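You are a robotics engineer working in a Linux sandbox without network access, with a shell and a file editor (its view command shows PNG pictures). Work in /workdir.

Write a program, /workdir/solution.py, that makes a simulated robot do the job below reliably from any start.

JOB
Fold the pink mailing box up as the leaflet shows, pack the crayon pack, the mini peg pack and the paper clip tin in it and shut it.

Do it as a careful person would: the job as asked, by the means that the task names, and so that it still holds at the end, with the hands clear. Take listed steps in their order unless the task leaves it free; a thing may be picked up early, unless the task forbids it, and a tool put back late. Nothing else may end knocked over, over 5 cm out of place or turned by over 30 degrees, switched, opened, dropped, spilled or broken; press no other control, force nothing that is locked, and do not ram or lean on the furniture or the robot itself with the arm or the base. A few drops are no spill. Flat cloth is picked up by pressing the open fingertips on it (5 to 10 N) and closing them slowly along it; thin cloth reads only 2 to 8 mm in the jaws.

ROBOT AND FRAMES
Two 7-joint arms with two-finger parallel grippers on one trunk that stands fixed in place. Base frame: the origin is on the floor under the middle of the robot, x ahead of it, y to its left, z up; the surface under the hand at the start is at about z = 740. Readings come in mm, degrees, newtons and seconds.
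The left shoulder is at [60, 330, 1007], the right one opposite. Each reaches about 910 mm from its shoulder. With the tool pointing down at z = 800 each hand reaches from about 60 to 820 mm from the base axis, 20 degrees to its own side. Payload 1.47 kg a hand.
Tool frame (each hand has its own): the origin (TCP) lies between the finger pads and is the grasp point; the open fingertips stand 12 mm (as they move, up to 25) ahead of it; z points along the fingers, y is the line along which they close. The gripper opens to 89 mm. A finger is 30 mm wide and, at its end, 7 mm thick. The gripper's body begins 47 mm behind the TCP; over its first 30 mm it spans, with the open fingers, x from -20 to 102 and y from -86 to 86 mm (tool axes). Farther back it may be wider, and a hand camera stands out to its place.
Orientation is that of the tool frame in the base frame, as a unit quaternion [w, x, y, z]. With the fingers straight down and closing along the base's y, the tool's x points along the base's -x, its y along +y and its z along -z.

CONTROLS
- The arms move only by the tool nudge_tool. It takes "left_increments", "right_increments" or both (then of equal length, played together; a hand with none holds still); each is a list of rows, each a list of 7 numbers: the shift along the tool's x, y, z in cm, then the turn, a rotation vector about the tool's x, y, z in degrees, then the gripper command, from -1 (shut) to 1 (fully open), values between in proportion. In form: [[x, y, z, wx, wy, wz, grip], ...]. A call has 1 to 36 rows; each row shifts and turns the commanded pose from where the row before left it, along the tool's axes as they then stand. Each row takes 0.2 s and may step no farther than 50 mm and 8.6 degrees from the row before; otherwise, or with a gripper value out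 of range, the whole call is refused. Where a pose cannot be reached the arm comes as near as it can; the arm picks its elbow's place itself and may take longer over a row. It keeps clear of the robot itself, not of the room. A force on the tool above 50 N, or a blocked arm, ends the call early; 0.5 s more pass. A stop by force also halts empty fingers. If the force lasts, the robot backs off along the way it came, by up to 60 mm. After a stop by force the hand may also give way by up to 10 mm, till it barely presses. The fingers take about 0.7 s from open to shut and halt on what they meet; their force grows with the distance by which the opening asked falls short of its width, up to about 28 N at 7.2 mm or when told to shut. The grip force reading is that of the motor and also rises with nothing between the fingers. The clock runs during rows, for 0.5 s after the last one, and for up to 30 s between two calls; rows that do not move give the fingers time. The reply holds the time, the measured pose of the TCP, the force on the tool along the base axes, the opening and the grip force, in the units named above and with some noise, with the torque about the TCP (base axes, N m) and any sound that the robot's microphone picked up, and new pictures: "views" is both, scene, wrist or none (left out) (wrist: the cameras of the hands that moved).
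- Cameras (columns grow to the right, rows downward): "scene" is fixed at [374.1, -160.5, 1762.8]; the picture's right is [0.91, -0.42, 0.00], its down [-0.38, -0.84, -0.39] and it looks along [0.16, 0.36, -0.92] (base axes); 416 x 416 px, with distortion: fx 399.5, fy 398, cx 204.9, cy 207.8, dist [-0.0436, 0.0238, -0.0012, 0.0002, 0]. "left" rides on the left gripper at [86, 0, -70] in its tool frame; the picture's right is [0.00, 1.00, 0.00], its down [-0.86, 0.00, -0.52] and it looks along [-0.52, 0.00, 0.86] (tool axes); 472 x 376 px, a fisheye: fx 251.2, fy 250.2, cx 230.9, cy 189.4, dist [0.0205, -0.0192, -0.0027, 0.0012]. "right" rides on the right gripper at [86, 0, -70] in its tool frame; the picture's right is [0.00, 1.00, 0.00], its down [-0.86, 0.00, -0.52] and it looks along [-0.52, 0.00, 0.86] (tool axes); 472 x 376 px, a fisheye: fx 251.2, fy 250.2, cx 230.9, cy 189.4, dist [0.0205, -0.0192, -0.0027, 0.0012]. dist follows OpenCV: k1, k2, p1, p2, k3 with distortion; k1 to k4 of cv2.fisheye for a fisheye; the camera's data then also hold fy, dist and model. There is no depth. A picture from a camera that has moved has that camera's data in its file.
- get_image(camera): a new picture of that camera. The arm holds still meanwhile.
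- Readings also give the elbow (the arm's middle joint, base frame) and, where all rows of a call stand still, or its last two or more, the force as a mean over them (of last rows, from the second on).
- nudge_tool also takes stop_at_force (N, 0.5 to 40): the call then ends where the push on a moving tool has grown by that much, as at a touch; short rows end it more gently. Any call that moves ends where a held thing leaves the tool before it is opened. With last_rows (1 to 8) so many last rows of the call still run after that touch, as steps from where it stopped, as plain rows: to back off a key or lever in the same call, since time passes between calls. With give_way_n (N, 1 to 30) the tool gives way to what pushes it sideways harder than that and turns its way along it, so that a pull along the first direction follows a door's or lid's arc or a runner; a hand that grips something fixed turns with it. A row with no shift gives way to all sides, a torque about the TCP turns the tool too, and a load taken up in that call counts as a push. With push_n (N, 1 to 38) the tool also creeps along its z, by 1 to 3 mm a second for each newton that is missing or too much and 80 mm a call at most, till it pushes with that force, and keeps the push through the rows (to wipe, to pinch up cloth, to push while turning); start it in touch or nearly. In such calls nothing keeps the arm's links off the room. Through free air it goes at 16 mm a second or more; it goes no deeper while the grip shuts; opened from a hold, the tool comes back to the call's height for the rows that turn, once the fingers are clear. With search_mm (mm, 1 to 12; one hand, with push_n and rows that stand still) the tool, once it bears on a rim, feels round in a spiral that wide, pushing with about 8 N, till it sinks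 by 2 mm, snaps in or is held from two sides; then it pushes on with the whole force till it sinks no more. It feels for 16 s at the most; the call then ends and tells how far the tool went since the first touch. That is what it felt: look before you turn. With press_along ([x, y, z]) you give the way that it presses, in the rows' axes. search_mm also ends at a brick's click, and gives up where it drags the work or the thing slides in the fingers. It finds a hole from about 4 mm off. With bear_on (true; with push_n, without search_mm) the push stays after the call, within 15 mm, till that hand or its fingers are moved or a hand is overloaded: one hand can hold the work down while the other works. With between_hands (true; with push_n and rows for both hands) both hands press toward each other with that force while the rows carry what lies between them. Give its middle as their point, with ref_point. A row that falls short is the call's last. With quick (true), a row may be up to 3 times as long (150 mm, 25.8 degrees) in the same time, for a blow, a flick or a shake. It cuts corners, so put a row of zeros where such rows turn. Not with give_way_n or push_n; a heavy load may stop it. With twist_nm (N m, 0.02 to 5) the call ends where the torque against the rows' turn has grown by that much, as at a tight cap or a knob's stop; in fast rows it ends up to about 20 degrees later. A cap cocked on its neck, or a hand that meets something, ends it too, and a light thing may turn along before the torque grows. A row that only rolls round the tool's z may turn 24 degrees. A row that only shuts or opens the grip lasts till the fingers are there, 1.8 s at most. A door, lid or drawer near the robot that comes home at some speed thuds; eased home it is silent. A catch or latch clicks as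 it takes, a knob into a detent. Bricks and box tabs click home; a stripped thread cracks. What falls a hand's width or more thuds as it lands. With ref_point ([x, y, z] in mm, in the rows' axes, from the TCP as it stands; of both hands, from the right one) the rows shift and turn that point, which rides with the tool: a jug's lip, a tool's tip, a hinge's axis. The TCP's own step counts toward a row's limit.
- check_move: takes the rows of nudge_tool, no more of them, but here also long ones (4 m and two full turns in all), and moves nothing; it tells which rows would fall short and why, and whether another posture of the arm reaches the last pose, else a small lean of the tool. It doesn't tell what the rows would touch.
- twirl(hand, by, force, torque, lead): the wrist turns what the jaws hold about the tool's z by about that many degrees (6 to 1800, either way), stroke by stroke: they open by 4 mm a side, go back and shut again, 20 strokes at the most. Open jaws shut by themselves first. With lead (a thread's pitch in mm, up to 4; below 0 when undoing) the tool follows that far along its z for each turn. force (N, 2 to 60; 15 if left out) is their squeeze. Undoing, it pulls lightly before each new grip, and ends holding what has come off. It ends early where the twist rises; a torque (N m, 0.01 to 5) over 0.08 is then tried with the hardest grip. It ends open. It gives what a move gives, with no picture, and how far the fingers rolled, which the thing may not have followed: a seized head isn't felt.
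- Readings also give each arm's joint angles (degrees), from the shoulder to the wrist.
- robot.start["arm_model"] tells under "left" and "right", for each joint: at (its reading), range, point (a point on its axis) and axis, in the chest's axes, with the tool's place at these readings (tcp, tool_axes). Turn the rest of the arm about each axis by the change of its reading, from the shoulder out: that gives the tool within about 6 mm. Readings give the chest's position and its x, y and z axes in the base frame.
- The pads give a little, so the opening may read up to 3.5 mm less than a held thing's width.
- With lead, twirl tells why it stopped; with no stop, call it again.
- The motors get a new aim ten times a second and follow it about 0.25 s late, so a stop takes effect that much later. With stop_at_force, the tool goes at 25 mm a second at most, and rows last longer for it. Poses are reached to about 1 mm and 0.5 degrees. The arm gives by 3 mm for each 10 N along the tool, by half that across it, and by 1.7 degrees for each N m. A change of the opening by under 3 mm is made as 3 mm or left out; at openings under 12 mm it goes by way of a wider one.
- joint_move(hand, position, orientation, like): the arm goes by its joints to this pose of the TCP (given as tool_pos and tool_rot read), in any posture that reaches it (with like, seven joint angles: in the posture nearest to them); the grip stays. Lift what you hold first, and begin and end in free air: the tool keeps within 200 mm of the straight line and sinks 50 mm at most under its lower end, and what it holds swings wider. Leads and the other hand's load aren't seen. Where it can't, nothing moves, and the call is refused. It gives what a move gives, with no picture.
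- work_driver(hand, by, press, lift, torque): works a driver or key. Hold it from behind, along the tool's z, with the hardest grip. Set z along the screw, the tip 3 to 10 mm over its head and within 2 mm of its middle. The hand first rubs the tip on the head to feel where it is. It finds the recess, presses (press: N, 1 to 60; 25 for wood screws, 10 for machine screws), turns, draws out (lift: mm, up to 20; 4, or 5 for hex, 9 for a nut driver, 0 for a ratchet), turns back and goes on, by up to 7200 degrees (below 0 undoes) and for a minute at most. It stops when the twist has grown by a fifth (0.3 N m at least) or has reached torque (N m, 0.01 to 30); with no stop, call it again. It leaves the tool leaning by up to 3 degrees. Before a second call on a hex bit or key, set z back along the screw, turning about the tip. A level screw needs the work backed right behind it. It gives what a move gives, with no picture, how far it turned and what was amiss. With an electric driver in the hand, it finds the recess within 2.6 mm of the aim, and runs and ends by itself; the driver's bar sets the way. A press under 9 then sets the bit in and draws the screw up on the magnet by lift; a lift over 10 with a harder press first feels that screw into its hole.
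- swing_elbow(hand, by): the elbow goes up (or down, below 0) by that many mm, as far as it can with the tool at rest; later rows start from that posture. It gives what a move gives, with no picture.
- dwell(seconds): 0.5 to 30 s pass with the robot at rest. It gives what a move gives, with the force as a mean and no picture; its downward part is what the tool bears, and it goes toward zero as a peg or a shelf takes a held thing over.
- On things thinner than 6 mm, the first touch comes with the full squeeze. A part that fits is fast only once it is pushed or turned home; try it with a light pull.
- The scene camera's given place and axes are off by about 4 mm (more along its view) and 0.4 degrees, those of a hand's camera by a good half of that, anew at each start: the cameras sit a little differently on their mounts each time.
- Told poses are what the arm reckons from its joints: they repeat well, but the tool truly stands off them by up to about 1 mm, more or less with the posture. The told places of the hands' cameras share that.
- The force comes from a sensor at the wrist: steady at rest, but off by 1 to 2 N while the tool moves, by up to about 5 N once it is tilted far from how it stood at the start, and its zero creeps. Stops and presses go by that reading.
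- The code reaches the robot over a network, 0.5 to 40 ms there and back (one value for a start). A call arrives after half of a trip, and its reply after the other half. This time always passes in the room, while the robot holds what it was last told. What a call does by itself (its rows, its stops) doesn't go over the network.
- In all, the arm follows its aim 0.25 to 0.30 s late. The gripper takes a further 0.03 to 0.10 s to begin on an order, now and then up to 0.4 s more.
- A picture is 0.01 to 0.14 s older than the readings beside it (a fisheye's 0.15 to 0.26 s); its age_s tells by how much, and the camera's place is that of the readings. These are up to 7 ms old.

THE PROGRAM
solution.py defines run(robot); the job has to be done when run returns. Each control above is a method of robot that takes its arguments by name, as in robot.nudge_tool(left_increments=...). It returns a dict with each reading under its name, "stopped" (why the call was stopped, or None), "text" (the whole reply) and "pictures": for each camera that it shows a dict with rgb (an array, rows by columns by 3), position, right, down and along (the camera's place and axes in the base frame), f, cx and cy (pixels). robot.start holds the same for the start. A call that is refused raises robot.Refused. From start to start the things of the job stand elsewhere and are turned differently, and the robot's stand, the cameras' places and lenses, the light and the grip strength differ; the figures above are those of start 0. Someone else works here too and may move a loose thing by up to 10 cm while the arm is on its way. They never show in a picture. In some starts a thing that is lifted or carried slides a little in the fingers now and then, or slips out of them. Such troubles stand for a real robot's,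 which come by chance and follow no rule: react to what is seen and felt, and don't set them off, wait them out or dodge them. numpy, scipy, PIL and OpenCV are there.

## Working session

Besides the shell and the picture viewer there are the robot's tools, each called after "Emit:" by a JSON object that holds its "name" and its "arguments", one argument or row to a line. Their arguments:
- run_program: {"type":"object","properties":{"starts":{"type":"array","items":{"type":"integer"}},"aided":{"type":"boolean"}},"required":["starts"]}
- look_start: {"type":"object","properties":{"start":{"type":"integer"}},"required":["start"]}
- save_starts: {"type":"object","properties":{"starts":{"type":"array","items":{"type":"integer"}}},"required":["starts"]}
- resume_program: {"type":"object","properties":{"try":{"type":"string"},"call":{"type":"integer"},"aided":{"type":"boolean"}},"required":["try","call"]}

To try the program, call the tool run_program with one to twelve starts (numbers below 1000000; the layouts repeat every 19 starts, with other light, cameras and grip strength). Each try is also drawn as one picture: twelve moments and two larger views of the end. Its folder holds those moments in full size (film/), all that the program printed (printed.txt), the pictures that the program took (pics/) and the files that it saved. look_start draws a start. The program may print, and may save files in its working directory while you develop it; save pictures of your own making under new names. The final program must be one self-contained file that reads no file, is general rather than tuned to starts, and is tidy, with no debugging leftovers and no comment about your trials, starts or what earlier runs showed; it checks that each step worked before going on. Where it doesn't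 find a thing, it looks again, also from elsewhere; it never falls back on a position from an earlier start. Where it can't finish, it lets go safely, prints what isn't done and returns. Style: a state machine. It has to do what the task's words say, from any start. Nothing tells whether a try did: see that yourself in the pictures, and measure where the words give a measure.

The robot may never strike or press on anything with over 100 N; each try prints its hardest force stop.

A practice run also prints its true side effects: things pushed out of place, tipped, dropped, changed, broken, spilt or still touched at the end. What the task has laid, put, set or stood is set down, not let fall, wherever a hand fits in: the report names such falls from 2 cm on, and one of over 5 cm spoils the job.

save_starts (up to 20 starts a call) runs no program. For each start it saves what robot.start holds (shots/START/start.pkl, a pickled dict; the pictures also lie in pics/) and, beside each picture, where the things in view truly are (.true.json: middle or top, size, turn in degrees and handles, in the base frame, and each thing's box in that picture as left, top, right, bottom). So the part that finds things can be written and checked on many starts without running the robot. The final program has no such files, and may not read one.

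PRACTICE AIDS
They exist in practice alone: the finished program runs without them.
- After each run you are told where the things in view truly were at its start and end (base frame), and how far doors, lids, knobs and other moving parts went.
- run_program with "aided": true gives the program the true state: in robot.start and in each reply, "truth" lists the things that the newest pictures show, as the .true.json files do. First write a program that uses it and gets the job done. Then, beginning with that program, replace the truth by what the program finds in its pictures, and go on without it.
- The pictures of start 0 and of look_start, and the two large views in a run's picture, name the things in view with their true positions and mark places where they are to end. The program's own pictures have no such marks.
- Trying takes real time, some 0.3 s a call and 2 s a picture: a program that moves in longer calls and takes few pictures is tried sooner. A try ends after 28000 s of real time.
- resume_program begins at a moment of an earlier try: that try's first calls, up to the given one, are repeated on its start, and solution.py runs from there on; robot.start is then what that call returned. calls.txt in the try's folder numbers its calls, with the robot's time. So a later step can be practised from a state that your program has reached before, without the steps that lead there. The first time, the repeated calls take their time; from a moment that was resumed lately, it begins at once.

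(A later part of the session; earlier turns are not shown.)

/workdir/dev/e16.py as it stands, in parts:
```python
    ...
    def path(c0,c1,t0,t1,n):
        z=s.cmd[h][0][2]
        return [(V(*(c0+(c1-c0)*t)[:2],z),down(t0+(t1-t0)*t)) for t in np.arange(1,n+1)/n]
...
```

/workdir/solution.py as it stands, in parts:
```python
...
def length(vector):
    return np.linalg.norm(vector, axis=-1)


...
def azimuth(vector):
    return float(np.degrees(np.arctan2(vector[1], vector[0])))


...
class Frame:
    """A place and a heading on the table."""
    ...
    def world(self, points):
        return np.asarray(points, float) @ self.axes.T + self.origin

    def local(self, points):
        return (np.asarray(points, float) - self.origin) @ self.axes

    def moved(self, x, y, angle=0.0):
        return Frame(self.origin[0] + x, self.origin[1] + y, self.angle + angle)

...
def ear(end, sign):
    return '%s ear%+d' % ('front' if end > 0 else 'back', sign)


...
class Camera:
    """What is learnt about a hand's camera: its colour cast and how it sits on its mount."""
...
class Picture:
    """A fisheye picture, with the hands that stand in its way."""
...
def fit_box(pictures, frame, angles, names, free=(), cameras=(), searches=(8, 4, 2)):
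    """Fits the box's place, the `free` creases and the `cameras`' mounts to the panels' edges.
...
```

View /workdir/v/t129.png

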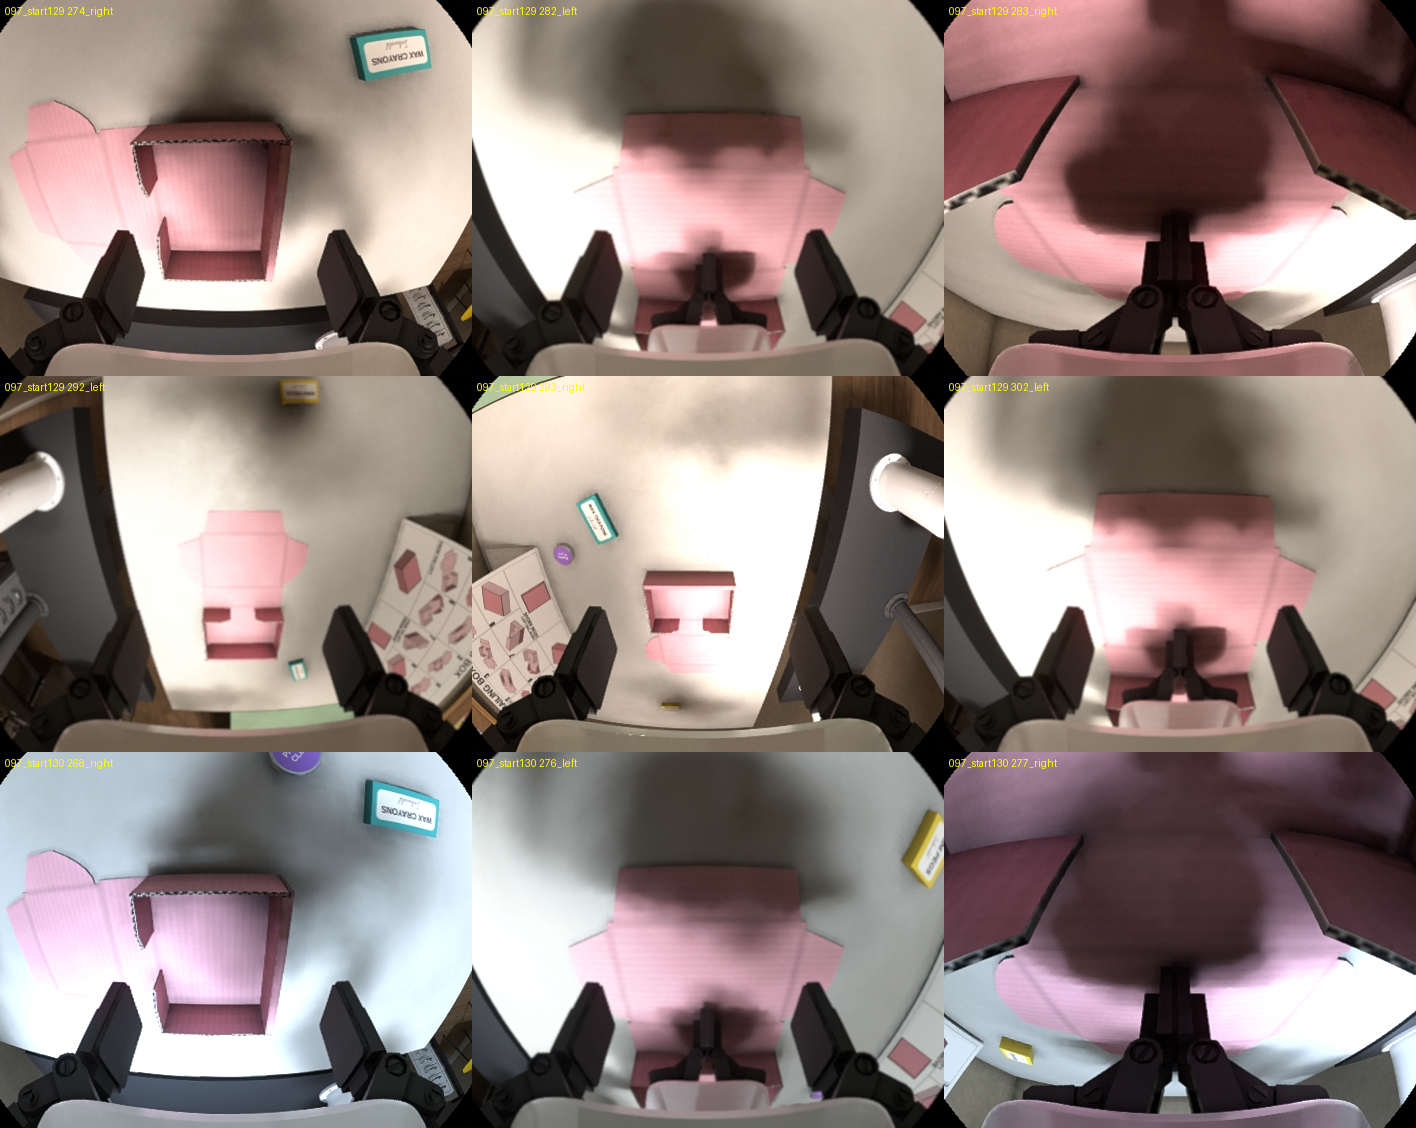

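```bash
cd /workdir && cat src/c_vision.py; grep -n "BOX_SEEN" solution.py; cat src/z_debug.py | head -120
```

```text
# --------------------------------------------------------------------------------------- vision

CREASE_SPREAD, MOUNT_SPREAD = 3.0, [2, 2, 2, 0.25, 0.25, 0.25]


def pink(r, g, b):
    return np.minimum(r + b - 2 * g, 4 * (r - b) + 0.2)


def teal(r, g, b):
    return np.minimum(g - r, 1.5 * (b - r))


def yellow(r, g, b):
    return np.minimum(g - b, r - b)


def purple(r, g, b):
    return np.minimum(b - g, 2 * (b - r) + 0.5)


def no_tin(*channels):
    return np.max([measure(*channels) for measure in (pink, teal, yellow)], 0)


class Camera:
    """What is learnt about a hand's camera: its colour cast and how it sits on its mount."""

    def __init__(self):
        self.white = None
        self.mount = np.zeros(6)


class Picture:
    """A fisheye picture, with the hands that stand in its way."""

    def __init__(self, data, camera, hands):
        self.data, self.camera = data, camera
        self.eye = vec(*data['position'])
        self.axes = np.array([data['right'], data['down'], data['along']], float)
        self.rgb = cv2.GaussianBlur(np.asarray(data['rgb'], np.float32), (0, 0), 0.6)
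        self.blocks = [(rot, position, low - 4, high + 4) for position, rot, width in hands
                       for low, high in hand_blocks(width)[:9 if length(position - self.eye) < 115 else None]]
        self.bright = self.rgb.mean(2)
        if camera.white is None:
            plain = self.rgb[(self.bright > 90) & (self.rgb.max(2) < 245)]
            camera.white = np.median(plain / plain.mean(1, keepdims=True), 0).astype(np.float32)
        red, green, blue = np.moveaxis(self.rgb, 2, 0)
        self.card = (red + blue - 2 * green) / (cv2.GaussianBlur(self.bright, (0, 0), 5) + 15)

    def colour(self, measure):
        """A colour measure of each pixel, whatever the light."""
        balanced = self.rgb / self.camera.white
        return measure(*np.moveaxis(balanced / (balanced.mean(2, keepdims=True) + 15), 2, 0))

    def project(self, points, mount=None):
        mount = self.camera.mount if mount is None else mount
        rays = (points - self.eye) @ self.axes.T - mount[:3]
        rays = rays - np.cross(np.radians(mount[3:]), rays)
        radius = length(rays[..., :2]) + 1e-9
        angle = np.minimum(np.arctan2(radius, rays[..., 2]), 1.4)
        bent = angle * np.polyval(list(self.data['dist'])[::-1] + [1], angle ** 2)
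        focal, centre = vec(self.data['f'], self.data['fy']), vec(self.data['cx'], self.data['cy'])
        return rays[..., :2] * (bent / radius)[..., None] * focal + centre

    def shows(self, points, margin=2):
        """Which points lie inside the picture with no hand before them."""
        flat = points.reshape(-1, 3)
        pixels = self.project(flat)
        seen = ((pixels >= margin) & (pixels < vec(*self.bright.shape[::-1]) - 1 - margin)).all(1)
        seen &= length(pixels - vec(self.data['cx'], self.data['cy'])) < self.data['f'] - margin
        seen[seen] = ~blocked(self.eye, flat[seen], self.blocks)
        return seen.reshape(points.shape[:-1])

    def read(self, image, points):
        return read_pixels(image, self.project(points))


def read_pixels(image, pixels):
    pixels = np.asarray(pixels, np.float32)
    rows = pixels.reshape(len(pixels), -1, 2)
    values = cv2.remap(image, rows, None, cv2.INTER_LINEAR, borderMode=cv2.BORDER_REPLICATE)
    return values.reshape(pixels.shape[:-1])


def pink_evidence(pictures, points):
    """From -1 to 1, how surely the pictures show pink at these points; near cameras count more."""
    votes, weights = np.zeros(points.shape[:-1]), np.zeros(points.shape[:-1])
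    for picture in pictures:
        glare = picture.rgb[..., 0] > 230
        image = np.where(glare, (picture.card - 0.015) / 0.03, (picture.colour(pink) - 0.1) / 0.07)
        vote = picture.read(np.where(picture.bright < 30, -0.3, image.clip(-1, 1)), points)
        weight = picture.shows(points) * (300 / length(points - picture.eye)) ** 2
        votes, weights = votes + vote * weight, weights + weight
    return (votes / (weights + 0.03)).astype(np.float32)


def find_box(pictures, angles, headings=range(-180, 180, 3)):
    """Where on the table the box, folded this far, matches the pink best; None if nowhere well."""
    cell, storey, half = 5.0, 25.0, 55
    xs, ys = np.arange(-100, 1150, cell), np.arange(-750, 750, cell)
    points = face_points(Frame(0, 0, 0), angles) - BLANK_MIDDLE - TABLE * EZ
    layers = np.round(points[:, 2] / storey).astype(int).clip(0)
    evidence = [pink_evidence(pictures, grid(xs, ys, TABLE + CARD + storey * k)) for k in range(layers.max() + 1)]
    best = (0.0, None)
    for angle in headings:
        patterns = np.zeros((len(evidence), 2 * half + 1, 2 * half + 1), np.float32)
        np.add.at(patterns, (layers, *np.round((points @ turn(angle * EZ).T)[:, :2].T / cell + half).astype(int)), 1)
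        shadow = cv2.morphologyEx(np.uint8(patterns.any(0)), cv2.MORPH_CLOSE, np.ones((3, 3)))
        patterns[0] -= cv2.dilate(shadow, np.ones((9, 9))) - shadow
        match = sum(cv2.matchTemplate(*pair, cv2.TM_CCORR) for pair in zip(evidence, patterns)) / np.abs(patterns).sum()
        i, j = np.unravel_index(match.argmax(), match.shape)
        if match[i, j] > best[0]:
            origin = Frame(xs[i + half], ys[j + half], angle).world(-BLANK_MIDDLE)
            best = match[i, j], Frame(*origin[:2], angle)
    return best[1] if best[0] > 0.25 else None


def card_edges(picture, places, names):
    """The points of these panels' edges where the picture should show the pink end.

    Gives each point's panel, its flat place, its pixel and the picture's direction out of the pink.
    """
    blocks = {name: (*places[name], PANELS[name].low, PANELS[name].high) for name in PANELS}
    owners, flats, pixels, normals = [], [], [], []
    for name in names:
        panel, (rot, shift) = PANELS[name], places[name]
        eye = (picture.eye - shift) @ rot
        flat = panel.points + CARD / 2 * (np.sign(eye[2] - CARD / 2) * EZ - panel.normals * ~panel.cut[:, None])
        sight = (eye - flat) / length(eye - flat)[:, None]
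        facing = np.abs(sight[:, 2])
        depth = (2.5 / np.maximum(facing, 0.2))[:, None] * panel.normals
        edge, inner, outer = (p @ rot.T + shift for p in (flat, flat - depth, flat + depth))
        others = [block for other, block in blocks.items() if other != name]
        rim = panel.cut & ((sight * panel.normals).sum(1) > 0.5)
        use = (facing > 0.12) & picture.shows(edge, 6) & ~blocked(picture.eye, inner, others)
        beyond = np.where(rim[:, None], edge + 2 * sight @ rot.T, outer - 150 * sight @ rot.T)
        use &= ~blocked(picture.eye, beyond, others)
        pixel = picture.project(edge)
        along = picture.project(edge + np.cross(panel.normals, EZ) @ rot.T) - pixel
        normal = along[:, ::-1] * [1, -1] / (length(along)[:, None] + 1e-9)
        normal *= np.sign((normal * (picture.project(outer) - pixel)).sum(1))[:, None]
        owners += [name] * int(use.sum())
        flats.append(flat[use])
        pixels.append(pixel[use])
        normals.append(normal[use])
    return np.array(owners), np.vstack(flats), np.vstack(pixels), np.vstack(normals)


def pink_drop(picture, pixels, normals, offsets):
    """How much the pink fades across each edge point, at these offsets along its normal."""
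    across = normals[:, None, None] * offsets[:, None, None]
    along = (normals[:, ::-1] * [1, -1])[:, None, None] * np.arange(-2, 3)[:, None]
    middle, half = pixels[:, None, None] + across + along, 1.3 * normals[:, None, None]
    return (read_pixels(picture.card, middle - half) - read_pixels(picture.card, middle + half)).mean(2)


def match_edges(picture, places, names, search):
    """Finds the edges in the picture, within `search` mm of where they are expected."""
    owners, flats, pixels, normals = card_edges(picture, places, names)
    if len(owners) == 0:
        return owners, flats, pixels, normals
    span = max(2.5, search * picture.data['f'] / length(places['bottom'][1] - picture.eye))
    offsets = np.arange(-np.ceil(span), np.ceil(span) + 0.1, 0.5)
    drop = pink_drop(picture, pixels, normals, offsets)
    best = np.clip((drop * (1 - 0.3 * (offsets / span) ** 2)).argmax(1), 1, len(offsets) - 2)
    before, peak, after = (drop[np.arange(len(best)), best + k] for k in (-1, 0, 1))
    good = (peak > 0.05) & (peak >= before) & (peak > after)
    found = offsets[best] + 0.25 * (before - after) / np.minimum(before - 2 * peak + after, -1e-6)
    return owners[good], flats[good], (pixels + normals * found[:, None])[good], normals[good]


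def fit_box(pictures, frame, angles, names, free=(), cameras=(), searches=(8, 4, 2)):
    """Fits the box's place, the `free` creases and the `cameras`' mounts to the panels' edges.

    Gives the frame, the angles, and about what share of the edge points in view agree with them.
    """
    spread = vec(10, 10, 4, *[CREASE_SPREAD] * len(free), *MOUNT_SPREAD * len(cameras))

    def unpack(values):
        changed = {**angles, **{name: angles.get(name, 0) + values[3 + i] for i, name in enumerate(free)}}
        return frame.moved(*values[:3]), changed, dict(zip(cameras, values[3 + len(free):].reshape(-1, 6)))

    def misses(values):
        moved, changed, mounts = unpack(values)
        places, parts = place_panels(moved, changed), []
        for picture, (owners, flats, pixels, normals) in zip(pictures, matches):
            points = np.zeros_like(flats)
            for name in set(owners):
                points[owners == name] = flats[owners == name] @ places[name][0].T + places[name][1]
            parts.append(((picture.project(points, mounts.get(picture.camera)) - pixels) * normals).sum(1))
        return parts

    def costs(values, scale):
        miss = np.concatenate(misses(values)) / scale
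        return np.r_[scale * np.sign(miss) * np.sqrt(np.log1p(miss ** 2)), values / spread]

    values = np.concatenate([np.zeros(3 + len(free))] + [camera.mount for camera in cameras])
    for search in searches:
        matches = [match_edges(p, place_panels(*unpack(values)[:2]), names, search) for p in pictures]
        values = least_squares(costs, values, args=(search / 3,), x_scale=spread, max_nfev=15).x
        for camera, mount in unpack(values)[2].items():
            camera.mount = mount
    agreeing = (np.abs(np.concatenate(misses(values))) < 1.2).sum()
    frame, angles, _ = unpack(values)
    in_view = sum(len(card_edges(picture, place_panels(frame, angles), names)[0]) for picture in pictures)
    return frame, angles, agreeing / (in_view + 80)


def crease_angle(pictures, frame, angles, name, most):
    """The fold angle at which a panel's edges stand out best."""
    def strength(angle):
        places, drops = place_panels(frame, {**angles, name: angle}), [[]]
        for picture in pictures:
            _, _, pixels, normals = card_edges(picture, places, family(name))
            if len(pixels):
                drops.append(pink_drop(picture, pixels, normals, vec(-1, 0, 1)).mean(1))
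        drops = np.concatenate(drops)
        return np.clip(drops, -0.2, 0.2).sum() / (len(drops) + 5)

    return float(max(np.arange(0, most + 1, 2.0), key=strength))


def level_patch(around, span, height, cell):
    """The points of a level square above the table."""
    offsets = np.arange(-int(span / cell), int(span / cell) + 1) * cell
    return grid(around[0] + offsets, around[1] + offsets, TABLE + height)


def find_label(picture, thing, around, span):
    """Looks for a thing's labelled top within `span` of a point; gives how well it matches, and its frame."""
    cell = 1.0 if span < 200 else 2.5
    top = level_patch(around, span, thing.floor + THING_HEIGHT, cell)
    colour = np.sqrt(np.clip(picture.read(picture.colour(thing.colour), top) / 0.8, 0.05, 1))
    evidence = np.float32((colour - 0.45) * picture.shows(top))
    spots, best = level_patch((0, 0), thing.radius + 15, 0, cell), (0.0, None)
    for angle in [0] if thing.round else np.arange(0, 180, 2 * cell):
        local = np.abs(spots @ turn(angle * EZ))[..., :2]
        if thing.round:
            outside = length(local) - thing.label[0] / 2
            bands = (outside > -5) & (outside < 0), (outside > 0) & (outside < 5), (outside > 8) & (outside < 14)
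        else:
            outside, off_label = ((local - vec(*extent) / 2).max(-1) for extent in (thing.size, thing.label))
            bands = (off_label > 0) & (outside < 0), (off_label > -5) & (off_label < 0), (outside > 8) & (outside < 14)
        pattern = sum(weight * band / band.sum() for weight, band in zip((1, -0.7, -0.5), bands))
        match = cv2.filter2D(evidence, -1, pattern, borderType=cv2.BORDER_CONSTANT)
        if match.max() > best[0]:
            best = float(match.max()), Frame(*top.reshape(-1, 3)[match.argmax(), :2], angle)
    return best


def find_disc(picture, thing, around, span):
    """Looks for a tin, whichever face is up: a disc whose outline is sharper than a shadow's."""
    def bearings(x, y):
        doubled = 2 * np.arctan2(y, x)
        return np.cos(doubled), np.sin(doubled)

    def mean_over(image, weights, area):
        return cv2.filter2D(np.float32(image), -1, weights * area / area.sum(), borderType=cv2.BORDER_CONSTANT)

    top = level_patch(around, span, thing.floor + THING_HEIGHT, 1)
    level = np.log(picture.read(picture.bright, top) + 10)
    slope, soft_slope = (np.gradient(cv2.GaussianBlur(level, (0, 0), blur)) for blur in (1, 4))
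    strength = np.clip((np.hypot(*slope) - 1.6 * np.hypot(*soft_slope)) / 0.01, 0, 1) * picture.shows(top)
    x, y, _ = np.moveaxis(level_patch((0, 0), thing.radius + 2, 0, 1), 2, 0)
    outside = np.hypot(x, y) - thing.radius
    match = sum(mean_over(strength * seen, wanted, np.abs(outside) < 1.5)
                for seen, wanted in zip(bearings(*slope), bearings(x, y)))
    match -= mean_over(picture.read(picture.colour(no_tin), top) > 0.2, 1, outside < -3)
    return float(match.max()) - 0.12, Frame(*top.reshape(-1, 3)[match.argmax(), :2], 0)


def find_patch(picture, thing, around, span):
    """Looks for a pack by its colour alone, whichever face is up; it scores less than a level label."""
    top = level_patch(around, span, thing.floor + THING_HEIGHT, 1)
    mask = np.uint8((picture.read(picture.colour(thing.colour), top) > 0.3) & picture.shows(top))
    mask = cv2.morphologyEx(mask, cv2.MORPH_CLOSE, np.ones((5, 5)))
    patches = cv2.findContours(mask.T.copy(), cv2.RETR_EXTERNAL, cv2.CHAIN_APPROX_SIMPLE)[0]
    if not patches:
        return 0.0, None
    patch = max(map(cv2.convexHull, patches), key=cv2.contourArea)
    middle, extents, angle = cv2.minAreaRect(patch)
    frame = Frame(*top[0, 0, :2] + middle, angle + 90 * (extents[1] > extents[0]))
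    return min(cv2.contourArea(patch) / np.prod(thing.size), 0.48), frame


def find_leaflet(pictures):
    """The frame at the middle of the leaflet's foot, its x pointing away from the robot."""
    drawings = np.array(LEAFLET_DRAWINGS, float)
    gaps = np.array([(x, y) for x in (-104, 0, 104) for y in (100, 190)] + [(x, 50) for x in (-180, -15, 45, 170)])
    across, up = np.vstack([drawings, gaps]).T
    spots = np.stack([up * cos(LEAFLET_SLOPE), -across, up * sin(LEAFLET_SLOPE)], -1)
    weights = np.r_[np.full(len(drawings), 1 / len(drawings)), np.full(len(gaps), -1 / len(gaps))]
    images = [cv2.GaussianBlur(np.clip(p.colour(pink), 0, 0.3) * (p.bright > 45), (0, 0), 2.5) for p in pictures]
    best = (0.0, None)
    for xs, ys, angles in ((np.arange(-250, 251, 12), np.arange(-400, 401, 12), range(-40, 41, 4)),
                           (np.arange(-15, 16, 3), np.arange(-15, 16, 3), range(-4, 5))):
        middle = best[1] or Frame(780, 50, 0)
        feet = (grid(xs, ys, 0) + middle.origin).reshape(-1, 1, 3)
        for angle in middle.angle + np.array(angles):
            points = feet + spots @ turn(angle * EZ).T
            score = sum(p.read(image, points) @ weights for p, image in zip(pictures, images)) / len(pictures)
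            if score.max() > best[0]:
                best = score.max(), Frame(*feet[score.argmax(), 0, :2], angle)
    return best[1], best[0]


def find_table_edge(pictures):
    """The frame on the table's near edge, its x pointing onto the table."""
    xs, ys = np.arange(100, 420, 2.0), np.arange(-400, 401, 10.0)
    table = grid(xs, ys, TABLE)
    rise = np.zeros((len(xs) - 4, len(ys)))
    for picture in pictures:
        level, seen = np.log(picture.read(picture.bright, table) + 20), picture.shows(table)
        rise += np.clip(level[4:] - level[:-4], 0, 0.8) * seen[4:] * seen[:-4]
    best = (0.0, None)
    for angle in np.arange(-20, 20.1, 0.5):
        rows = np.arange(len(rise))[:, None] - np.round(ys * np.tan(np.radians(angle)) / 2).astype(int)
        score = (rise[np.clip(rows, 0, len(rise) - 1), np.arange(len(ys))] * (rows >= 0)).mean(1)
        if score.max() > best[0]:
            best = score.max(), Frame(xs[score.argmax() + 2], 0, angle)
    return best[1], best[0]


964:BOX_SEEN, THING_SEEN, LABEL_CLEAR = 0.12, 0.23, 0.36
1087:        if share < BOX_SEEN:


# ======== development harness (not part of the final program)
import pickle, time, traceback
np.set_printoptions(precision=1, suppress=True, linewidth=200)
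TN = {'right side': side(1), 'left side': side(-1), 'right front ear': ear(1, 1), 'left front ear': ear(1, -1), 'right back ear': ear(-1, 1),
      'left back ear': ear(-1, -1), 'right lid wing': wing(1), 'left lid wing': wing(-1), 'lid flap': 'flap', 'lid': 'lid', 'back wall': 'back wall',
      'front wall': 'front wall', 'wall top': 'wall top', 'inner wall': 'inner wall'}
def ab(n): return ''.join(w[0] for w in n.split()).upper() + (n[-2] if n[-1] == '1' else '')
class Dev:
    joints = {}; truth = {}; fresh = set(); calls = 0; dumps = 0; job = None; log = None; clock = 0; state = ''; asked = []
def say(*a, loud=False):
    line = ' '.join(str(x) for x in (Dev.calls, *a))
    open('log.txt', 'a').write(line + '\n')
    if loud: print(line)
class Spy:
    def __init__(s, r):
        s.r = r; s.start = r.start; s.Refused = r.Refused; s.note(r.start)
    def note(s, rep):
        Dev.clock = rep.get('clock', Dev.clock)
        if rep.get('truth'):
            Dev.fresh = set()
            for t in rep['truth']:
                n = t['name'].replace('pink mailing box ', ''); Dev.truth[n] = t; Dev.fresh.add(n)
        for h in OTHER:
            if h + '_joint angles' in rep:
                j = vec(*rep[h + '_joint angles']); old = Dev.joints.get(h)
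                if JOINTS and (old is None or np.abs(j - old)[:6].max() > JOINTS):
                    Dev.joints[h] = j; say('      J', h[0], j.astype(int), 'tcp', vec(*rep[h + '_tool_pos']).astype(int), 'elbow', vec(*rep[h + '_elbow']).astype(int))
        for l in rep['text'].split('\n'):
            if 'heard' in l: say('   ', l[:80])
        if rep.get('stopped') and 'as was asked' not in rep['stopped']: say('    STOP', rep['stopped'][:70], *(('|', *[x for h in OTHER for x in (h[0], Dev.job.box.local(vec(*rep[h + '_tool_pos'])).astype(int), (vec(*rep[h + '_contact_force']) @ Dev.job.box.axes).astype(int), rep[h + '_width'])]) if 'left the tool' not in rep['stopped'] and Dev.job.box else ()))
        return rep
    def __getattr__(s, n):
        def f(**kw):
            Dev.calls += 1
            return s.note(getattr(s.r, n)(**kw))
        return f
def true_box():
    T = Dev.truth; t = T['pink mailing box']; c = vec(*t['centre'][:2]); th = t['yaw'] - 90
    ref = {'right side': (0, 86.5), 'left side': (0, -86.5), 'back wall': (-66.5, 0), 'front wall': (66.5, 0)}
    if abs(T.get('back wall', {}).get('now', 9)) < 1.5:
        ref['lid'] = (-120, 0)
        if abs(T.get('lid', {}).get('now', 9)) < 1.5: ref['lid flap'] = (-242, 0)
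    P = [(ref[n], T[n]['pivot'][:2]) for n in ref if n in Dev.fresh] + [((0, 0), c)]
    if len(P) >= 3:
        A = np.array([p[0] for p in P], float); Q = np.array([p[1] for p in P], float); a = A - A.mean(0); q = Q - Q.mean(0)
        th = np.degrees(np.arctan2((a[:, 0] * q[:, 1] - a[:, 1] * q[:, 0]).sum(), (a * q).sum()))
        c = Q.mean(0) - turn(th * EZ)[:2, :2] @ A.mean(0)
    return Frame(*c, th), {TN[n]: T[n]['now'] for n in TN if n in T}
def tangles(): return ' '.join('%s=%.0f' % (ab(n), a) for n, a in true_box()[1].items() if abs(a) > 1.5)
def pack_pic(p):
    return dict(data={k: (np.asarray(v) if k == 'rgb' else v) for k, v in p.data.items()}, hands=p.hands, mount=p.camera.mount.copy(), white=p.camera.white, cam=id(p.camera))
_pi = Picture.__init__
def _pinit(s, data, camera, hands):
    _pi(s, data, camera, hands); s.hands = hands
Picture.__init__ = _pinit
_measure = Worker.measure
def measure(s, pictures, *a, **kw):
    changed = set(s.unsure)
    before = (*s.box.origin[:2], s.box.angle), dict(s.angles); pics = [pack_pic(p) for p in pictures]; err = None
    try: _measure(s, pictures, *a, **kw)
    except Trouble as e: err = e
    Dev.dumps += 1
    if 'pink mailing box' in Dev.truth:
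        tb, ta = true_box()
        if DUMP: pickle.dump(dict(pics=pics, locked=set(s.locked), before=before, changed=changed, args=(a[:1], {k: v for k, v in kw.items() if k != 'cameras'}), state=Dev.state, box=(*tb.origin[:2], tb.angle), angles=ta), open('m%02d.pkl' % Dev.dumps, 'wb'))
        e = np.r_[tb.local(s.box.origin)[:2], wrap(s.box.angle - tb.angle)]
        bad = ['%s %.0f/%.0f' % (ab(n), s.angles.get(n, 0), v) for n, v in ta.items() if abs(s.angles.get(n, 0) - v) > 4 or n in changed]
        say(' m%02d' % Dev.dumps, 'err', e, 'moved', Frame(*before[0]).local(tb.origin)[:2], '%.1f' % wrap(tb.angle - before[0][2]), *bad, err or '')
        if CHEAT:
            s.box = tb; s.unsure = set(); s.angles = {n: v for n, v in ta.items() if abs(v) > 3 or n in s.angles}; return
    else:
        if DUMP: pickle.dump(dict(pics=pics, locked=set(s.locked), before=before, changed=changed, args=(a[:1], {k: v for k, v in kw.items() if k != 'cameras'}), state=Dev.state, box=(*s.box.origin[:2], s.box.angle), angles=dict(s.angles)), open('m%02d.pkl' % Dev.dumps, 'wb'))
        say(' m%02d' % Dev.dumps, s.box.origin[:2], '%.1f' % s.box.angle, *['%s=%.0f' % (ab(n), v) for n, v in s.angles.items()], err or '')
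    if err: raise err
Worker.measure = measure
_spot = Worker.spot
def spot(s, pictures, thing, around=(550, 0), span=640):
    Dev.asked = []; before = thing.frame; floor = thing.floor
    r = _spot(s, pictures, thing, around, span); t = Dev.truth.get(thing.name) if thing.name in Dev.fresh or span > 200 else None
    if DUMP and span < 200: pickle.dump(dict(pics=[pack_pic(p) for p in pictures], thing=thing.name, around=around, span=span, floor=floor, fallen=thing.fallen, truth=t), open('t%03d.pkl' % Dev.calls, 'wb'))
    if span < 200 or thing.fallen or not r:
        sc = {}
        for n, x in Dev.asked: sc[n] = max(sc.get(n, -9), x)
        box = s.box or Frame(0, 0, 0)
        say('  look' if span < 200 else '  far', thing.name[:6], *['%s %.2f' % x for x in sc.items()], 'miss %.0f' % length(thing.frame.origin - before.origin) if r and before else 'NOT SEEN', 'up %.0f%s' % (thing.raised, 'W' * int(thing.wedged)) if thing.fallen else '',
            *(('err', thing.frame.origin[:2] - t['centre'][:2], 0 if thing.round else round(wrap(thing.frame.angle - t['yaw'], 180)), 'in box', box.local(vec(*t['centre'])), 'tilt', t['tilt']) if t and thing.frame else ('at', thing.frame and box.local(thing.frame.origin)[:2])))
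    return r
Worker.spot = spot
def spy_finder(name):
    f = globals()[name]
    def g(*a):
        r = f(*a); Dev.asked.append((name[5:], r[0])); return r
    globals()[name] = g
for _n in ('find_label', 'find_disc', 'find_patch'): spy_finder(_n)
_scoop = Worker.scoop
def scoop(s, fold, *a):
    p = s.arms.push; first = []
    def push(hand, *b, **k):
        p(hand, *b, **k)
        if not first: first.append(1); say('  scoop', ab(fold.name), '%.1f' % ((fold.beside(s.box)[0] - s.arms.pose(hand)[0]) @ s.box.axes @ fold.panel.ray(0)))
    s.arms.push = push
    try: _scoop(s, fold, *a)
    finally: del s.arms.push
Worker.scoop = scoop
_move = Arms.move
def move(s, hand, way, step=48, angle=8.4, **kw):
    tr = s.divide(hand, way, step, angle); o = OTHER[hand]; B = (*s.pose(o), s.width(o))
    near = [x for x in tr[::3] + tr[-1:] if length(x[0] - B[0]) < 200]
    if near and GAPS:
        g = min(hand_gap(x, B) for x in near)
        if g < 8: say('    GAP', hand, round(g))
    r = _move(s, hand, way, step, angle, **kw)
    off = length(s.pose(hand)[0] - tr[-1][0])
    if VERBOSE or (off > 22 and not r and 'push_n' not in kw) or (off > 6 and not r and 'push_n' not in kw and (length(s.force(hand)) > 8 or reach_left(hand, *tr[-1][:2]) < 30)) or (length(s.force(hand)) > 20 and 'push_n' not in kw):
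        b = Dev.job.box or Frame(0, 0, 0)
        say('    ', hand[0], b.local(s.pose(hand)[0]), 'off %.0f' % off, 'F', s.force(hand) @ b.axes, 'w', s.width(hand), tangles() if VERBOSE and 'pink mailing box' in Dev.truth else '')
        if off > 6 and not r and "push_n" not in kw and length(s.force(hand)) < 8 and (off > 20 or reach_left(hand, *tr[-1][:2]) < 30): say('       ', [int(x) for x in s.reply[hand + '_joint angles']], 'reach %.0f' % reach_left(hand, *tr[-1][:2]), s.reply['text'].split('clock')[0][:500].replace('\n', ' '))
    return r
```

```bash
cd /workdir && cat runs/097_start129/pics/282_left.json; echo; sed -n '/^class Arms/,/^class /p' solution.py | grep -n "def look" -A16; ls dev; sed -n 955,1047p solution.py
```

```text
{"position": [468.1, 285.6, 920.7], "right": [0.9999, 0.0112, 0.0036], "down": [0.0077, -0.8575, 0.5144], "along": [0.0089, -0.5143, -0.8575], "f": 251.2, "cx": 230.9, "cy": 189.4, "fy": 250.2, "dist": [0.0205, -0.0192, -0.0027, 0.0012], "model": "fisheye", "age_s": 0.233}
92:    def look(self, hand):
93-        data = self.robot.get_image(camera=hand)['pictures'][hand]
94-        return Picture(data, self.cameras[hand], [(*self.pose(each), self.width(each)) for each in OTHER])
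95-
96-
97-# ------------------------------------------------------------------------------------- planning
98-
99-class Relief:
cam.py
clear.py
d1.py
e10.py
e11.py
e12.py
e13.py
e14.py
e15.py
e16.py
e17.py
e7.py
e8.py
e9.py
ed.py
fb.py
fold2.py
k1.py
kin.py
lay.py
lg.sh
lib0.py
lib1.py
lib2.py
lid.py
lid2.py
lid3.py
lp.sh
ls.sh
mk.sh
mktuck.py
mont.py
mv.py
old
pp.py
pt.py
sh.py
t.py
td.py
td2.py
td3.py
te.py
te2.py
th.py
tl.py
tv.py
util.py
v1.py
v2.py
v3.py
vc.py
ve.py
vm.py
vo.py
vt.py
vt1.py
vt2.py
vt3.py
x1.py
x2.py
x20.py
x3.py
x4.py
x5.py
x6.py
x7.py
x8.py
x9.py
    places = [Frame(x, y, thing.frame.angle) for x, y, _ in spots[np.argsort(costs)[:200]]]
    return next((place for place in places if plan_grasp(thing, place, relief)), places[0])


# ------------------------------------------------------------------------------ hands at the box

VIEWS = ((450, 300, 1100), (400, 140, 940), (580, 200, 1100), (330, 400, 1050))
OWN_ROLL = {FRONT_HAND: 0, BACK_HAND: 180}
FLOOR_LOW, FLOOR_HIGH = vec(-58, -76), vec(49, 76)
BOX_SEEN, THING_SEEN, LABEL_CLEAR = 0.12, 0.23, 0.36
FLAT = 6.0
SLIDE = 19.0  # how far a carried thing is kept above all else, as it may slide down in the fingers


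def nearer_hand(point):
    return 'left' if point[1] > 0 else 'right'


def view_pose(hand, view):
    return vec(*view) * (1, SIDE[hand], 1), downward(90 * SIDE[hand])


class Worker:
    """What is known of the table, and the looks and moves that the steps of the job are made of."""

    def __init__(self, robot):
        self.arms = Arms(robot)
        self.box = self.leaflet = self.edge = self.carried = None
        self.angles, self.unsure, self.locked, self.holds = {}, set(), set(), {}
        self.things = [Thing('crayon pack', (92, 44), (80, 30), teal, 4, (0, 180)),
                       Thing('mini peg pack', (62, 40), (53.5, 27), yellow, 51, (90, 270)),
                       Thing('paper clip tin', (48, 48), (41.5, 41.5), purple, -47, range(0, 360, 30))]

    def standing(self, without=None):
        """Points all over what stands on the table."""
        points = [self.leaflet.world(LEAFLET_BOARD)]
        points += [thing.frame.world(thing.top + (thing.floor + thing.raised) * EZ)
                   for thing in self.things if thing is not without]
        if without is not self.box:
            points.append(face_points(self.box, self.angles))
        return np.vstack(points)

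    def relief(self, margin, without=None):
        return Relief(self.standing(without), margin)

    def unload(self, hand, by=30):
        """Ends a hold; the arm springs back before the fingers leave the card."""
        if self.holds.pop(hand, None):
            self.arms.move(hand, [(self.arms.aim[hand][0] + by * EZ, None), STILL, STILL], step=10)
            self.arms.take_pose_as_aim(hand)

    def travel(self, hand, position, rot, width):
        """Takes the empty hand straight up, across above everything, and straight down to a pose."""
        self.unload(hand)
        if self.arms.wound_up(hand):
            self.arms.shift(hand, max(TABLE + 300 - self.arms.aim[hand][0][2], 0) * EZ)
            self.arms.unwind(hand, *view_pose(hand, VIEWS[0]))
        start, relief = self.arms.aim[hand], self.relief(20)
        poses = glide(hand, start, (position, rot))
        top = max([TABLE + 100] + [p[2] + relief.lift(hand_corners(p, r, width)) + 20 for p, r in poses])
        way = [(vec(p[0], p[1], max(p[2], top)), r, width) for p, r in poses]
        pause = [STILL] * max(2, 7 - len(way))
        self.arms.arrive(hand, [way[0][:2]] + way[1:] + pause + [(position, rot)])

    def rest(self, hand):
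        position = vec(430, 340 * SIDE[hand], TABLE + 220)
        if length(self.arms.aim[hand][0] - position) > 5:
            self.travel(hand, position, downward(70 * SIDE[hand]), 89)

    def overview(self, view=VIEWS[0]):
        """A picture by each hand from high over its side of the table."""
        for hand in (FRONT_HAND, BACK_HAND):
            pose = view_pose(hand, view)
            if self.box:
                self.travel(hand, *pose, 89)
            self.arms.unwind(hand, *pose)
            self.arms.arrive(hand, [(None, None, 89)])
        return [self.arms.look(hand) for hand in OTHER]

    def spot(self, pictures, thing, around=(550, 0), span=640):
        """Looks for a thing in these pictures; tells whether it is there.

        A fallen one may hide its label, and so may the glare on a tin; from close by, it is then
        known by its shape or its colour.
        """
        found = [find_label(picture, thing, around, span) for picture in pictures]
        if span < 200 and (thing.fallen or thing.round and found[0][0] < LABEL_CLEAR):
            found.append((find_disc if thing.round else find_patch)(pictures[0], thing, around, span))
        score, frame = max(found, key=lambda each: each[0])
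        seen = score > (LABEL_CLEAR if thing.fallen and span > 200 else THING_SEEN)
        if seen:
            thing.frame, thing.floor = frame, CARD * self.over_bottom(frame)
        return seen
```

```bash
cd /workdir && cat > dev/rs.py <<'E'
"""replay the first look of fold_wings of unaided runs"""
import sys, glob, json, os, importlib.util, numpy as np
from PIL import Image
spec=importlib.util.spec_from_file_location('S', sys.argv[1]); S=importlib.util.module_from_spec(spec); spec.loader.exec_module(S)
CAM=np.array([[0,1,0],[-0.857,0,-0.515],[-0.515,0,0.857]])
def load(f):
    d=json.load(open(f[:-4]+'.json')); d['rgb']=np.asarray(Image.open(f).convert('RGB')); return d
def hand(d):
    A=np.array([d['right'],d['down'],d['along']]); R=A.T@CAM
    return np.array(d['position'])-R@[86,0,-70], R
for run in sys.argv[2:]:
  for r in sorted(glob.glob('runs/%s*'%run)):
    fs=sorted(f for f in glob.glob(r+'/pics/*.png') if 'scene' not in f and '000_' not in f)
    ds=[load(f) for f in fs]; cams={h:S.Camera() for h in ('left','right')}
    side=lambda f:'left' if 'left' in f else 'right'
    for f,d in list(zip(fs,ds))[:2]: S.Picture(d,cams[side(f)],[])
    for i in range(3,len(fs)-1):
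        if side(fs[i])=='left' and side(fs[i+1])=='right':
            (pl,Rl),(pr,Rr)=hand(ds[i]),hand(ds[i+1])
            if abs(pl[2]-850)<6 and pr[2]<775 and abs(np.degrees(np.arccos(-Rr[2,2]))-18)<3:
                ang=S.azimuth(-Rl[:,0]) 
                best=None
                for a in (ang,ang+180):
                    fr=S.Frame(*pl[:2],a).moved(250,0)
                    d=S.length(fr.world((-145,0,0))[:2]-pr[:2])
                    if best is None or d<best[0]: best=d,fr
                hands=[(pl,Rl,89),(pr,Rr,0)]
                pics=[S.Picture(ds[i],cams['left'],hands),S.Picture(ds[i+1],cams['right'],hands)]
                angles={S.side(1):90,S.side(-1):90,S.ear(1,1):90,S.ear(1,-1):90,S.ear(-1,1):92,S.ear(-1,-1):92,'front wall':90,'wall top':90,'inner wall':90}
                out=S.fit_box(pics,best[1],angles,S.PANELS,[S.ear(-1,1),S.ear(-1,-1)],(),(8,4,2))
                sat=[(p.rgb.min(2)>250).mean() for p in pics]
                print(r[5:],os.path.basename(fs[i]),'share %.3f'%out[2],'moved',best[1].local(out[0].origin)[:2].round(1),'sat %.2f %.2f'%tuple(sat))
                if '129' not in r or i>len(fs)-34: break
E
python3 dev/rs.py solution.py 097 090 091
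```

```text
097_start129 282_left.png share 0.000 moved [0. 0.] sat 0.07 0.05
097_start129 302_left.png share 0.000 moved [0. 0.] sat 0.10 0.08
097_start130 276_left.png share 0.006 moved [-0.  -0.2] sat 0.05 0.06
097_start131 286_left.png share 0.000 moved [0. 0.] sat 0.00 0.04
097_start132 289_left.png share 0.000 moved [0. 0.] sat 0.00 0.00
097_start133 291_left.png share 0.000 moved [-0.  0.] sat 0.06 0.06
097_start134 264_left.png share 0.017 moved [3.9 4.2] sat 0.06 0.00
097_start135 263_left.png share 0.028 moved [2.8 0.9] sat 0.00 0.05
097_start136 276_left.png share 0.000 moved [-0. -0.] sat 0.00 0.00
097_start137 277_left.png share 0.000 moved [0. 0.] sat 0.00 0.00
090_start100 277_left.png share 0.000 moved [-0. -0.] sat 0.00 0.00
090_start101 278_left.png share 0.000 moved [0. 0.] sat 0.00 0.02
090_start102 264_left.png share 0.000 moved [0. 0.] sat 0.00 0.02
090_start103 282_left.png share 0.017 moved [0.3 8.1] sat 0.00 0.00
090_start104 281_left.png share 0.000 moved [0. 0.] sat 0.00 0.01
090_start105 265_left.png share 0.012 moved [ 0.7 -8.9] sat 0.00 0.05
090_start106 277_left.png share 0.011 moved [7.5 1.4] sat 0.01 0.02
090_start107 262_left.png share 0.000 moved [-3.4 -1. ] sat 0.04 0.00
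090_start108 268_left.png share 0.000 moved [0. 0.] sat 0.00 0.01
090_start109 262_left.png share 0.000 moved [0. 0.] sat 0.00 0.03
091_start110 279_left.png share 0.000 moved [0. 0.] sat 0.00 0.06
091_start111 277_left.png share 0.000 moved [0. 0.] sat 0.07 0.00
091_start112 279_left.png share 0.000 moved [0. 0.] sat 0.05 0.00
091_start113 294_left.png share 0.000 moved [0. 0.] sat 0.11 0.00
091_start114 293_left.png share 0.000 moved [0. 0.] sat 0.13 0.05
091_start115 261_left.png share 0.022 moved [2.4 6. ] sat 0.10 0.03
091_start116 261_left.png share 0.018 moved [0.5 2.4] sat 0.00 0.01
091_start117 288_left.png share 0.029 moved [ 4.6 -0.3] sat 0.04 0.03
091_start118 276_left.png share 0.000 moved [0. 0.] sat 0.00 0.00
```

```bash
cd /workdir && sed -n '/^class Frame/,/^def /p' solution.py | head -40; sed -i 's/fr=S.Frame(\*pl\[:2\],a).moved(250,0)/fr=S.Frame(*S.Frame(*pl[:2],a).world((250,0,0))[:2],a)/' dev/rs.py; python3 dev/rs.py solution.py 097 090 091; grep -n "SPRUNG" -A6 solution.py | head -20
```

```text
class Frame:
    """A place and a heading on the table."""

    def __init__(self, x, y, angle):
        self.origin, self.angle, self.axes = vec(x, y, TABLE), float(angle), turn(angle * EZ)

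    def world(self, points):
        return np.asarray(points, float) @ self.axes.T + self.origin

    def local(self, points):
        return (np.asarray(points, float) - self.origin) @ self.axes

    def moved(self, x, y, angle=0.0):
        return Frame(self.origin[0] + x, self.origin[1] + y, self.angle + angle)

    def pose(self, point, rot, spot=(0, 0, 0)):
        """The tool pose that puts `spot` (tool axes) at `point`, both `point` and `rot` local."""
        return self.world(vec(*point) - rot @ vec(*spot)), self.axes @ rot


# --------------------------------------------------------------------------------------- models

CARD = 3.0
HALF_DEPTH, HALF_WIDTH = 66.5, 86.5
WALL, LID, FLAP = 53.5, 122.0, 45.0
EAR_HINGE, WING_HINGE = 63.5, 81.4
RIM = WALL + CARD
LID_HINGE = vec(-HALF_DEPTH, 0, WALL + CARD / 2)
SIDE_BEND, EAR_BEND, PINCH_HEIGHT = 142.0, {1: 150.0, -1: 160.0}, 20.0
SPRING = 0.58


class Panel:
    """One panel of the blank: its outline as it lies flat, and the crease that joins its parent."""

    def __init__(self, parent, hinge, out, outline):
        self.parent, self.hinge, self.out = parent, vec(*hinge, CARD / 2), vec(*out, 0)
        self.outline = np.array([(x, y, CARD / 2) for x, y in outline])
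        self.reach = float(np.max((self.outline - self.hinge) @ self.out))
        self.low, self.high = self.outline.min(0) - CARD / 2 * EZ, self.outline.max(0) + CARD / 2 * EZ
097_start129 282_left.png share 0.133 moved [-1.   2.5] sat 0.07 0.05
097_start129 302_left.png share 0.141 moved [1.1 7.2] sat 0.10 0.08
097_start130 276_left.png share 0.116 moved [-2.1  4.2] sat 0.05 0.06
097_start131 286_left.png share 0.170 moved [-2.7  1.7] sat 0.00 0.04
097_start132 289_left.png share 0.278 moved [-2.3  2.8] sat 0.00 0.00
097_start133 291_left.png share 0.200 moved [-3.1 -3.2] sat 0.06 0.06
097_start134 264_left.png share 0.203 moved [-3.4 -1.4] sat 0.06 0.00
097_start135 263_left.png share 0.162 moved [-3.9  3.6] sat 0.00 0.05
097_start136 276_left.png share 0.231 moved [-4.7  0.7] sat 0.00 0.00
097_start137 277_left.png share 0.268 moved [-2.7 -0.9] sat 0.00 0.00
090_start100 277_left.png share 0.138 moved [-2.4 -1.9] sat 0.00 0.00
090_start101 278_left.png share 0.164 moved [-7.9  3.7] sat 0.00 0.02
090_start102 264_left.png share 0.266 moved [-3.6  5.8] sat 0.00 0.02
090_start103 282_left.png share 0.222 moved [-4.9  4.1] sat 0.00 0.00
090_start104 281_left.png share 0.256 moved [-3. -1.] sat 0.00 0.01
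090_start105 265_left.png share 0.116 moved [-2.5 -4.4] sat 0.00 0.05
090_start106 277_left.png share 0.294 moved [-3.1  2.3] sat 0.01 0.02
090_start107 262_left.png share 0.082 moved [5.5 0.8] sat 0.04 0.00
090_start108 268_left.png share 0.155 moved [-4.3 -1.6] sat 0.00 0.01
090_start109 262_left.png share 0.143 moved [-4.3 -1.9] sat 0.00 0.03
091_start110 279_left.png share 0.173 moved [-6.3  2. ] sat 0.00 0.06
091_start111 277_left.png share 0.171 moved [-3.9 -2.5] sat 0.07 0.00
091_start112 279_left.png share 0.338 moved [-4.2  0.8] sat 0.05 0.00
091_start113 294_left.png share 0.211 moved [-4.5  2.3] sat 0.11 0.00
091_start114 293_left.png share 0.223 moved [-3.9  2.5] sat 0.13 0.05
091_start115 261_left.png share 0.206 moved [-2.6 -1.4] sat 0.10 0.03
091_start116 261_left.png share 0.300 moved [-3.6  2.4] sat 0.00 0.01
091_start117 288_left.png share 0.225 moved [-2.3  0.7] sat 0.04 0.03
091_start118 276_left.png share 0.171 moved [-5.   3.8] sat 0.00 0.00
1362:SPRUNG = {'roll_front': {'front wall': 52, 'wall top': 25, 'inner wall': 65},
1363-          'pack': {'back wall': 33},
1364-          'lower_lid': {'back wall': 60, 'lid': 45, 'flap': 52}}
1365-
1366-
1367-class Job(Worker):
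1368-    """Each state is a method: it does one step, checks it, and names the state that follows."""
--
1749:        if self.task in SPRUNG:
1750:            self.angles.update(SPRUNG[self.task])
1751:            self.unsure = set(SPRUNG[self.task]) - {'wall top', 'inner wall'}
1752-        doubtful = set(self.unsure)
1753-        if self.task == 'survey':
1754-            self.box = None
1755-        else:
1756-            self.locate(range(-180, 180, 3) if self.task in ('fold_first_side', 'drag_blank') else range(-45, 46, 3))
1757-        self.unsure = doubtful
```

```bash
cd /workdir && for r in $(ls runs | cut -c1-3 | sort -u | tail -32); do echo -n "$r:$(ls runs/${r}_*/m*.pkl 2>/dev/null | wc -l) "; done; echo; cat dev/vm.py | head -50; nproc
```

```text
066:197 067:260 068:2 069:18 070:0 071:6 072:58 073:0 074:3 075:43 076:25 077:24 078:195 079:12 080:264 081:261 082:1 083:0 084:0 085:0 086:0 087:1 088:13 089:257 090:0 091:0 092:0 093:0 094:2 095:2 096:2 097:0 
exec(open('/workdir/dev/vt.py').read())
ims=[]
for f in sys.argv[2:]:
    d=loadm('/workdir/runs/'+f+'.pkl')
    for p in d['pictures']:
        im=np.asarray(p.data['rgb']).copy(); o,fl,px,n=card_edges(p,place_panels(d['true'],d['angles']),family(sys.argv[1]) if sys.argv[1]!='all' else list(PANELS)); dots(im,px,(0,255,0)); ims.append(im)
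save('a',tile(ims,3 if len(ims)!=4 else 2))
2
```

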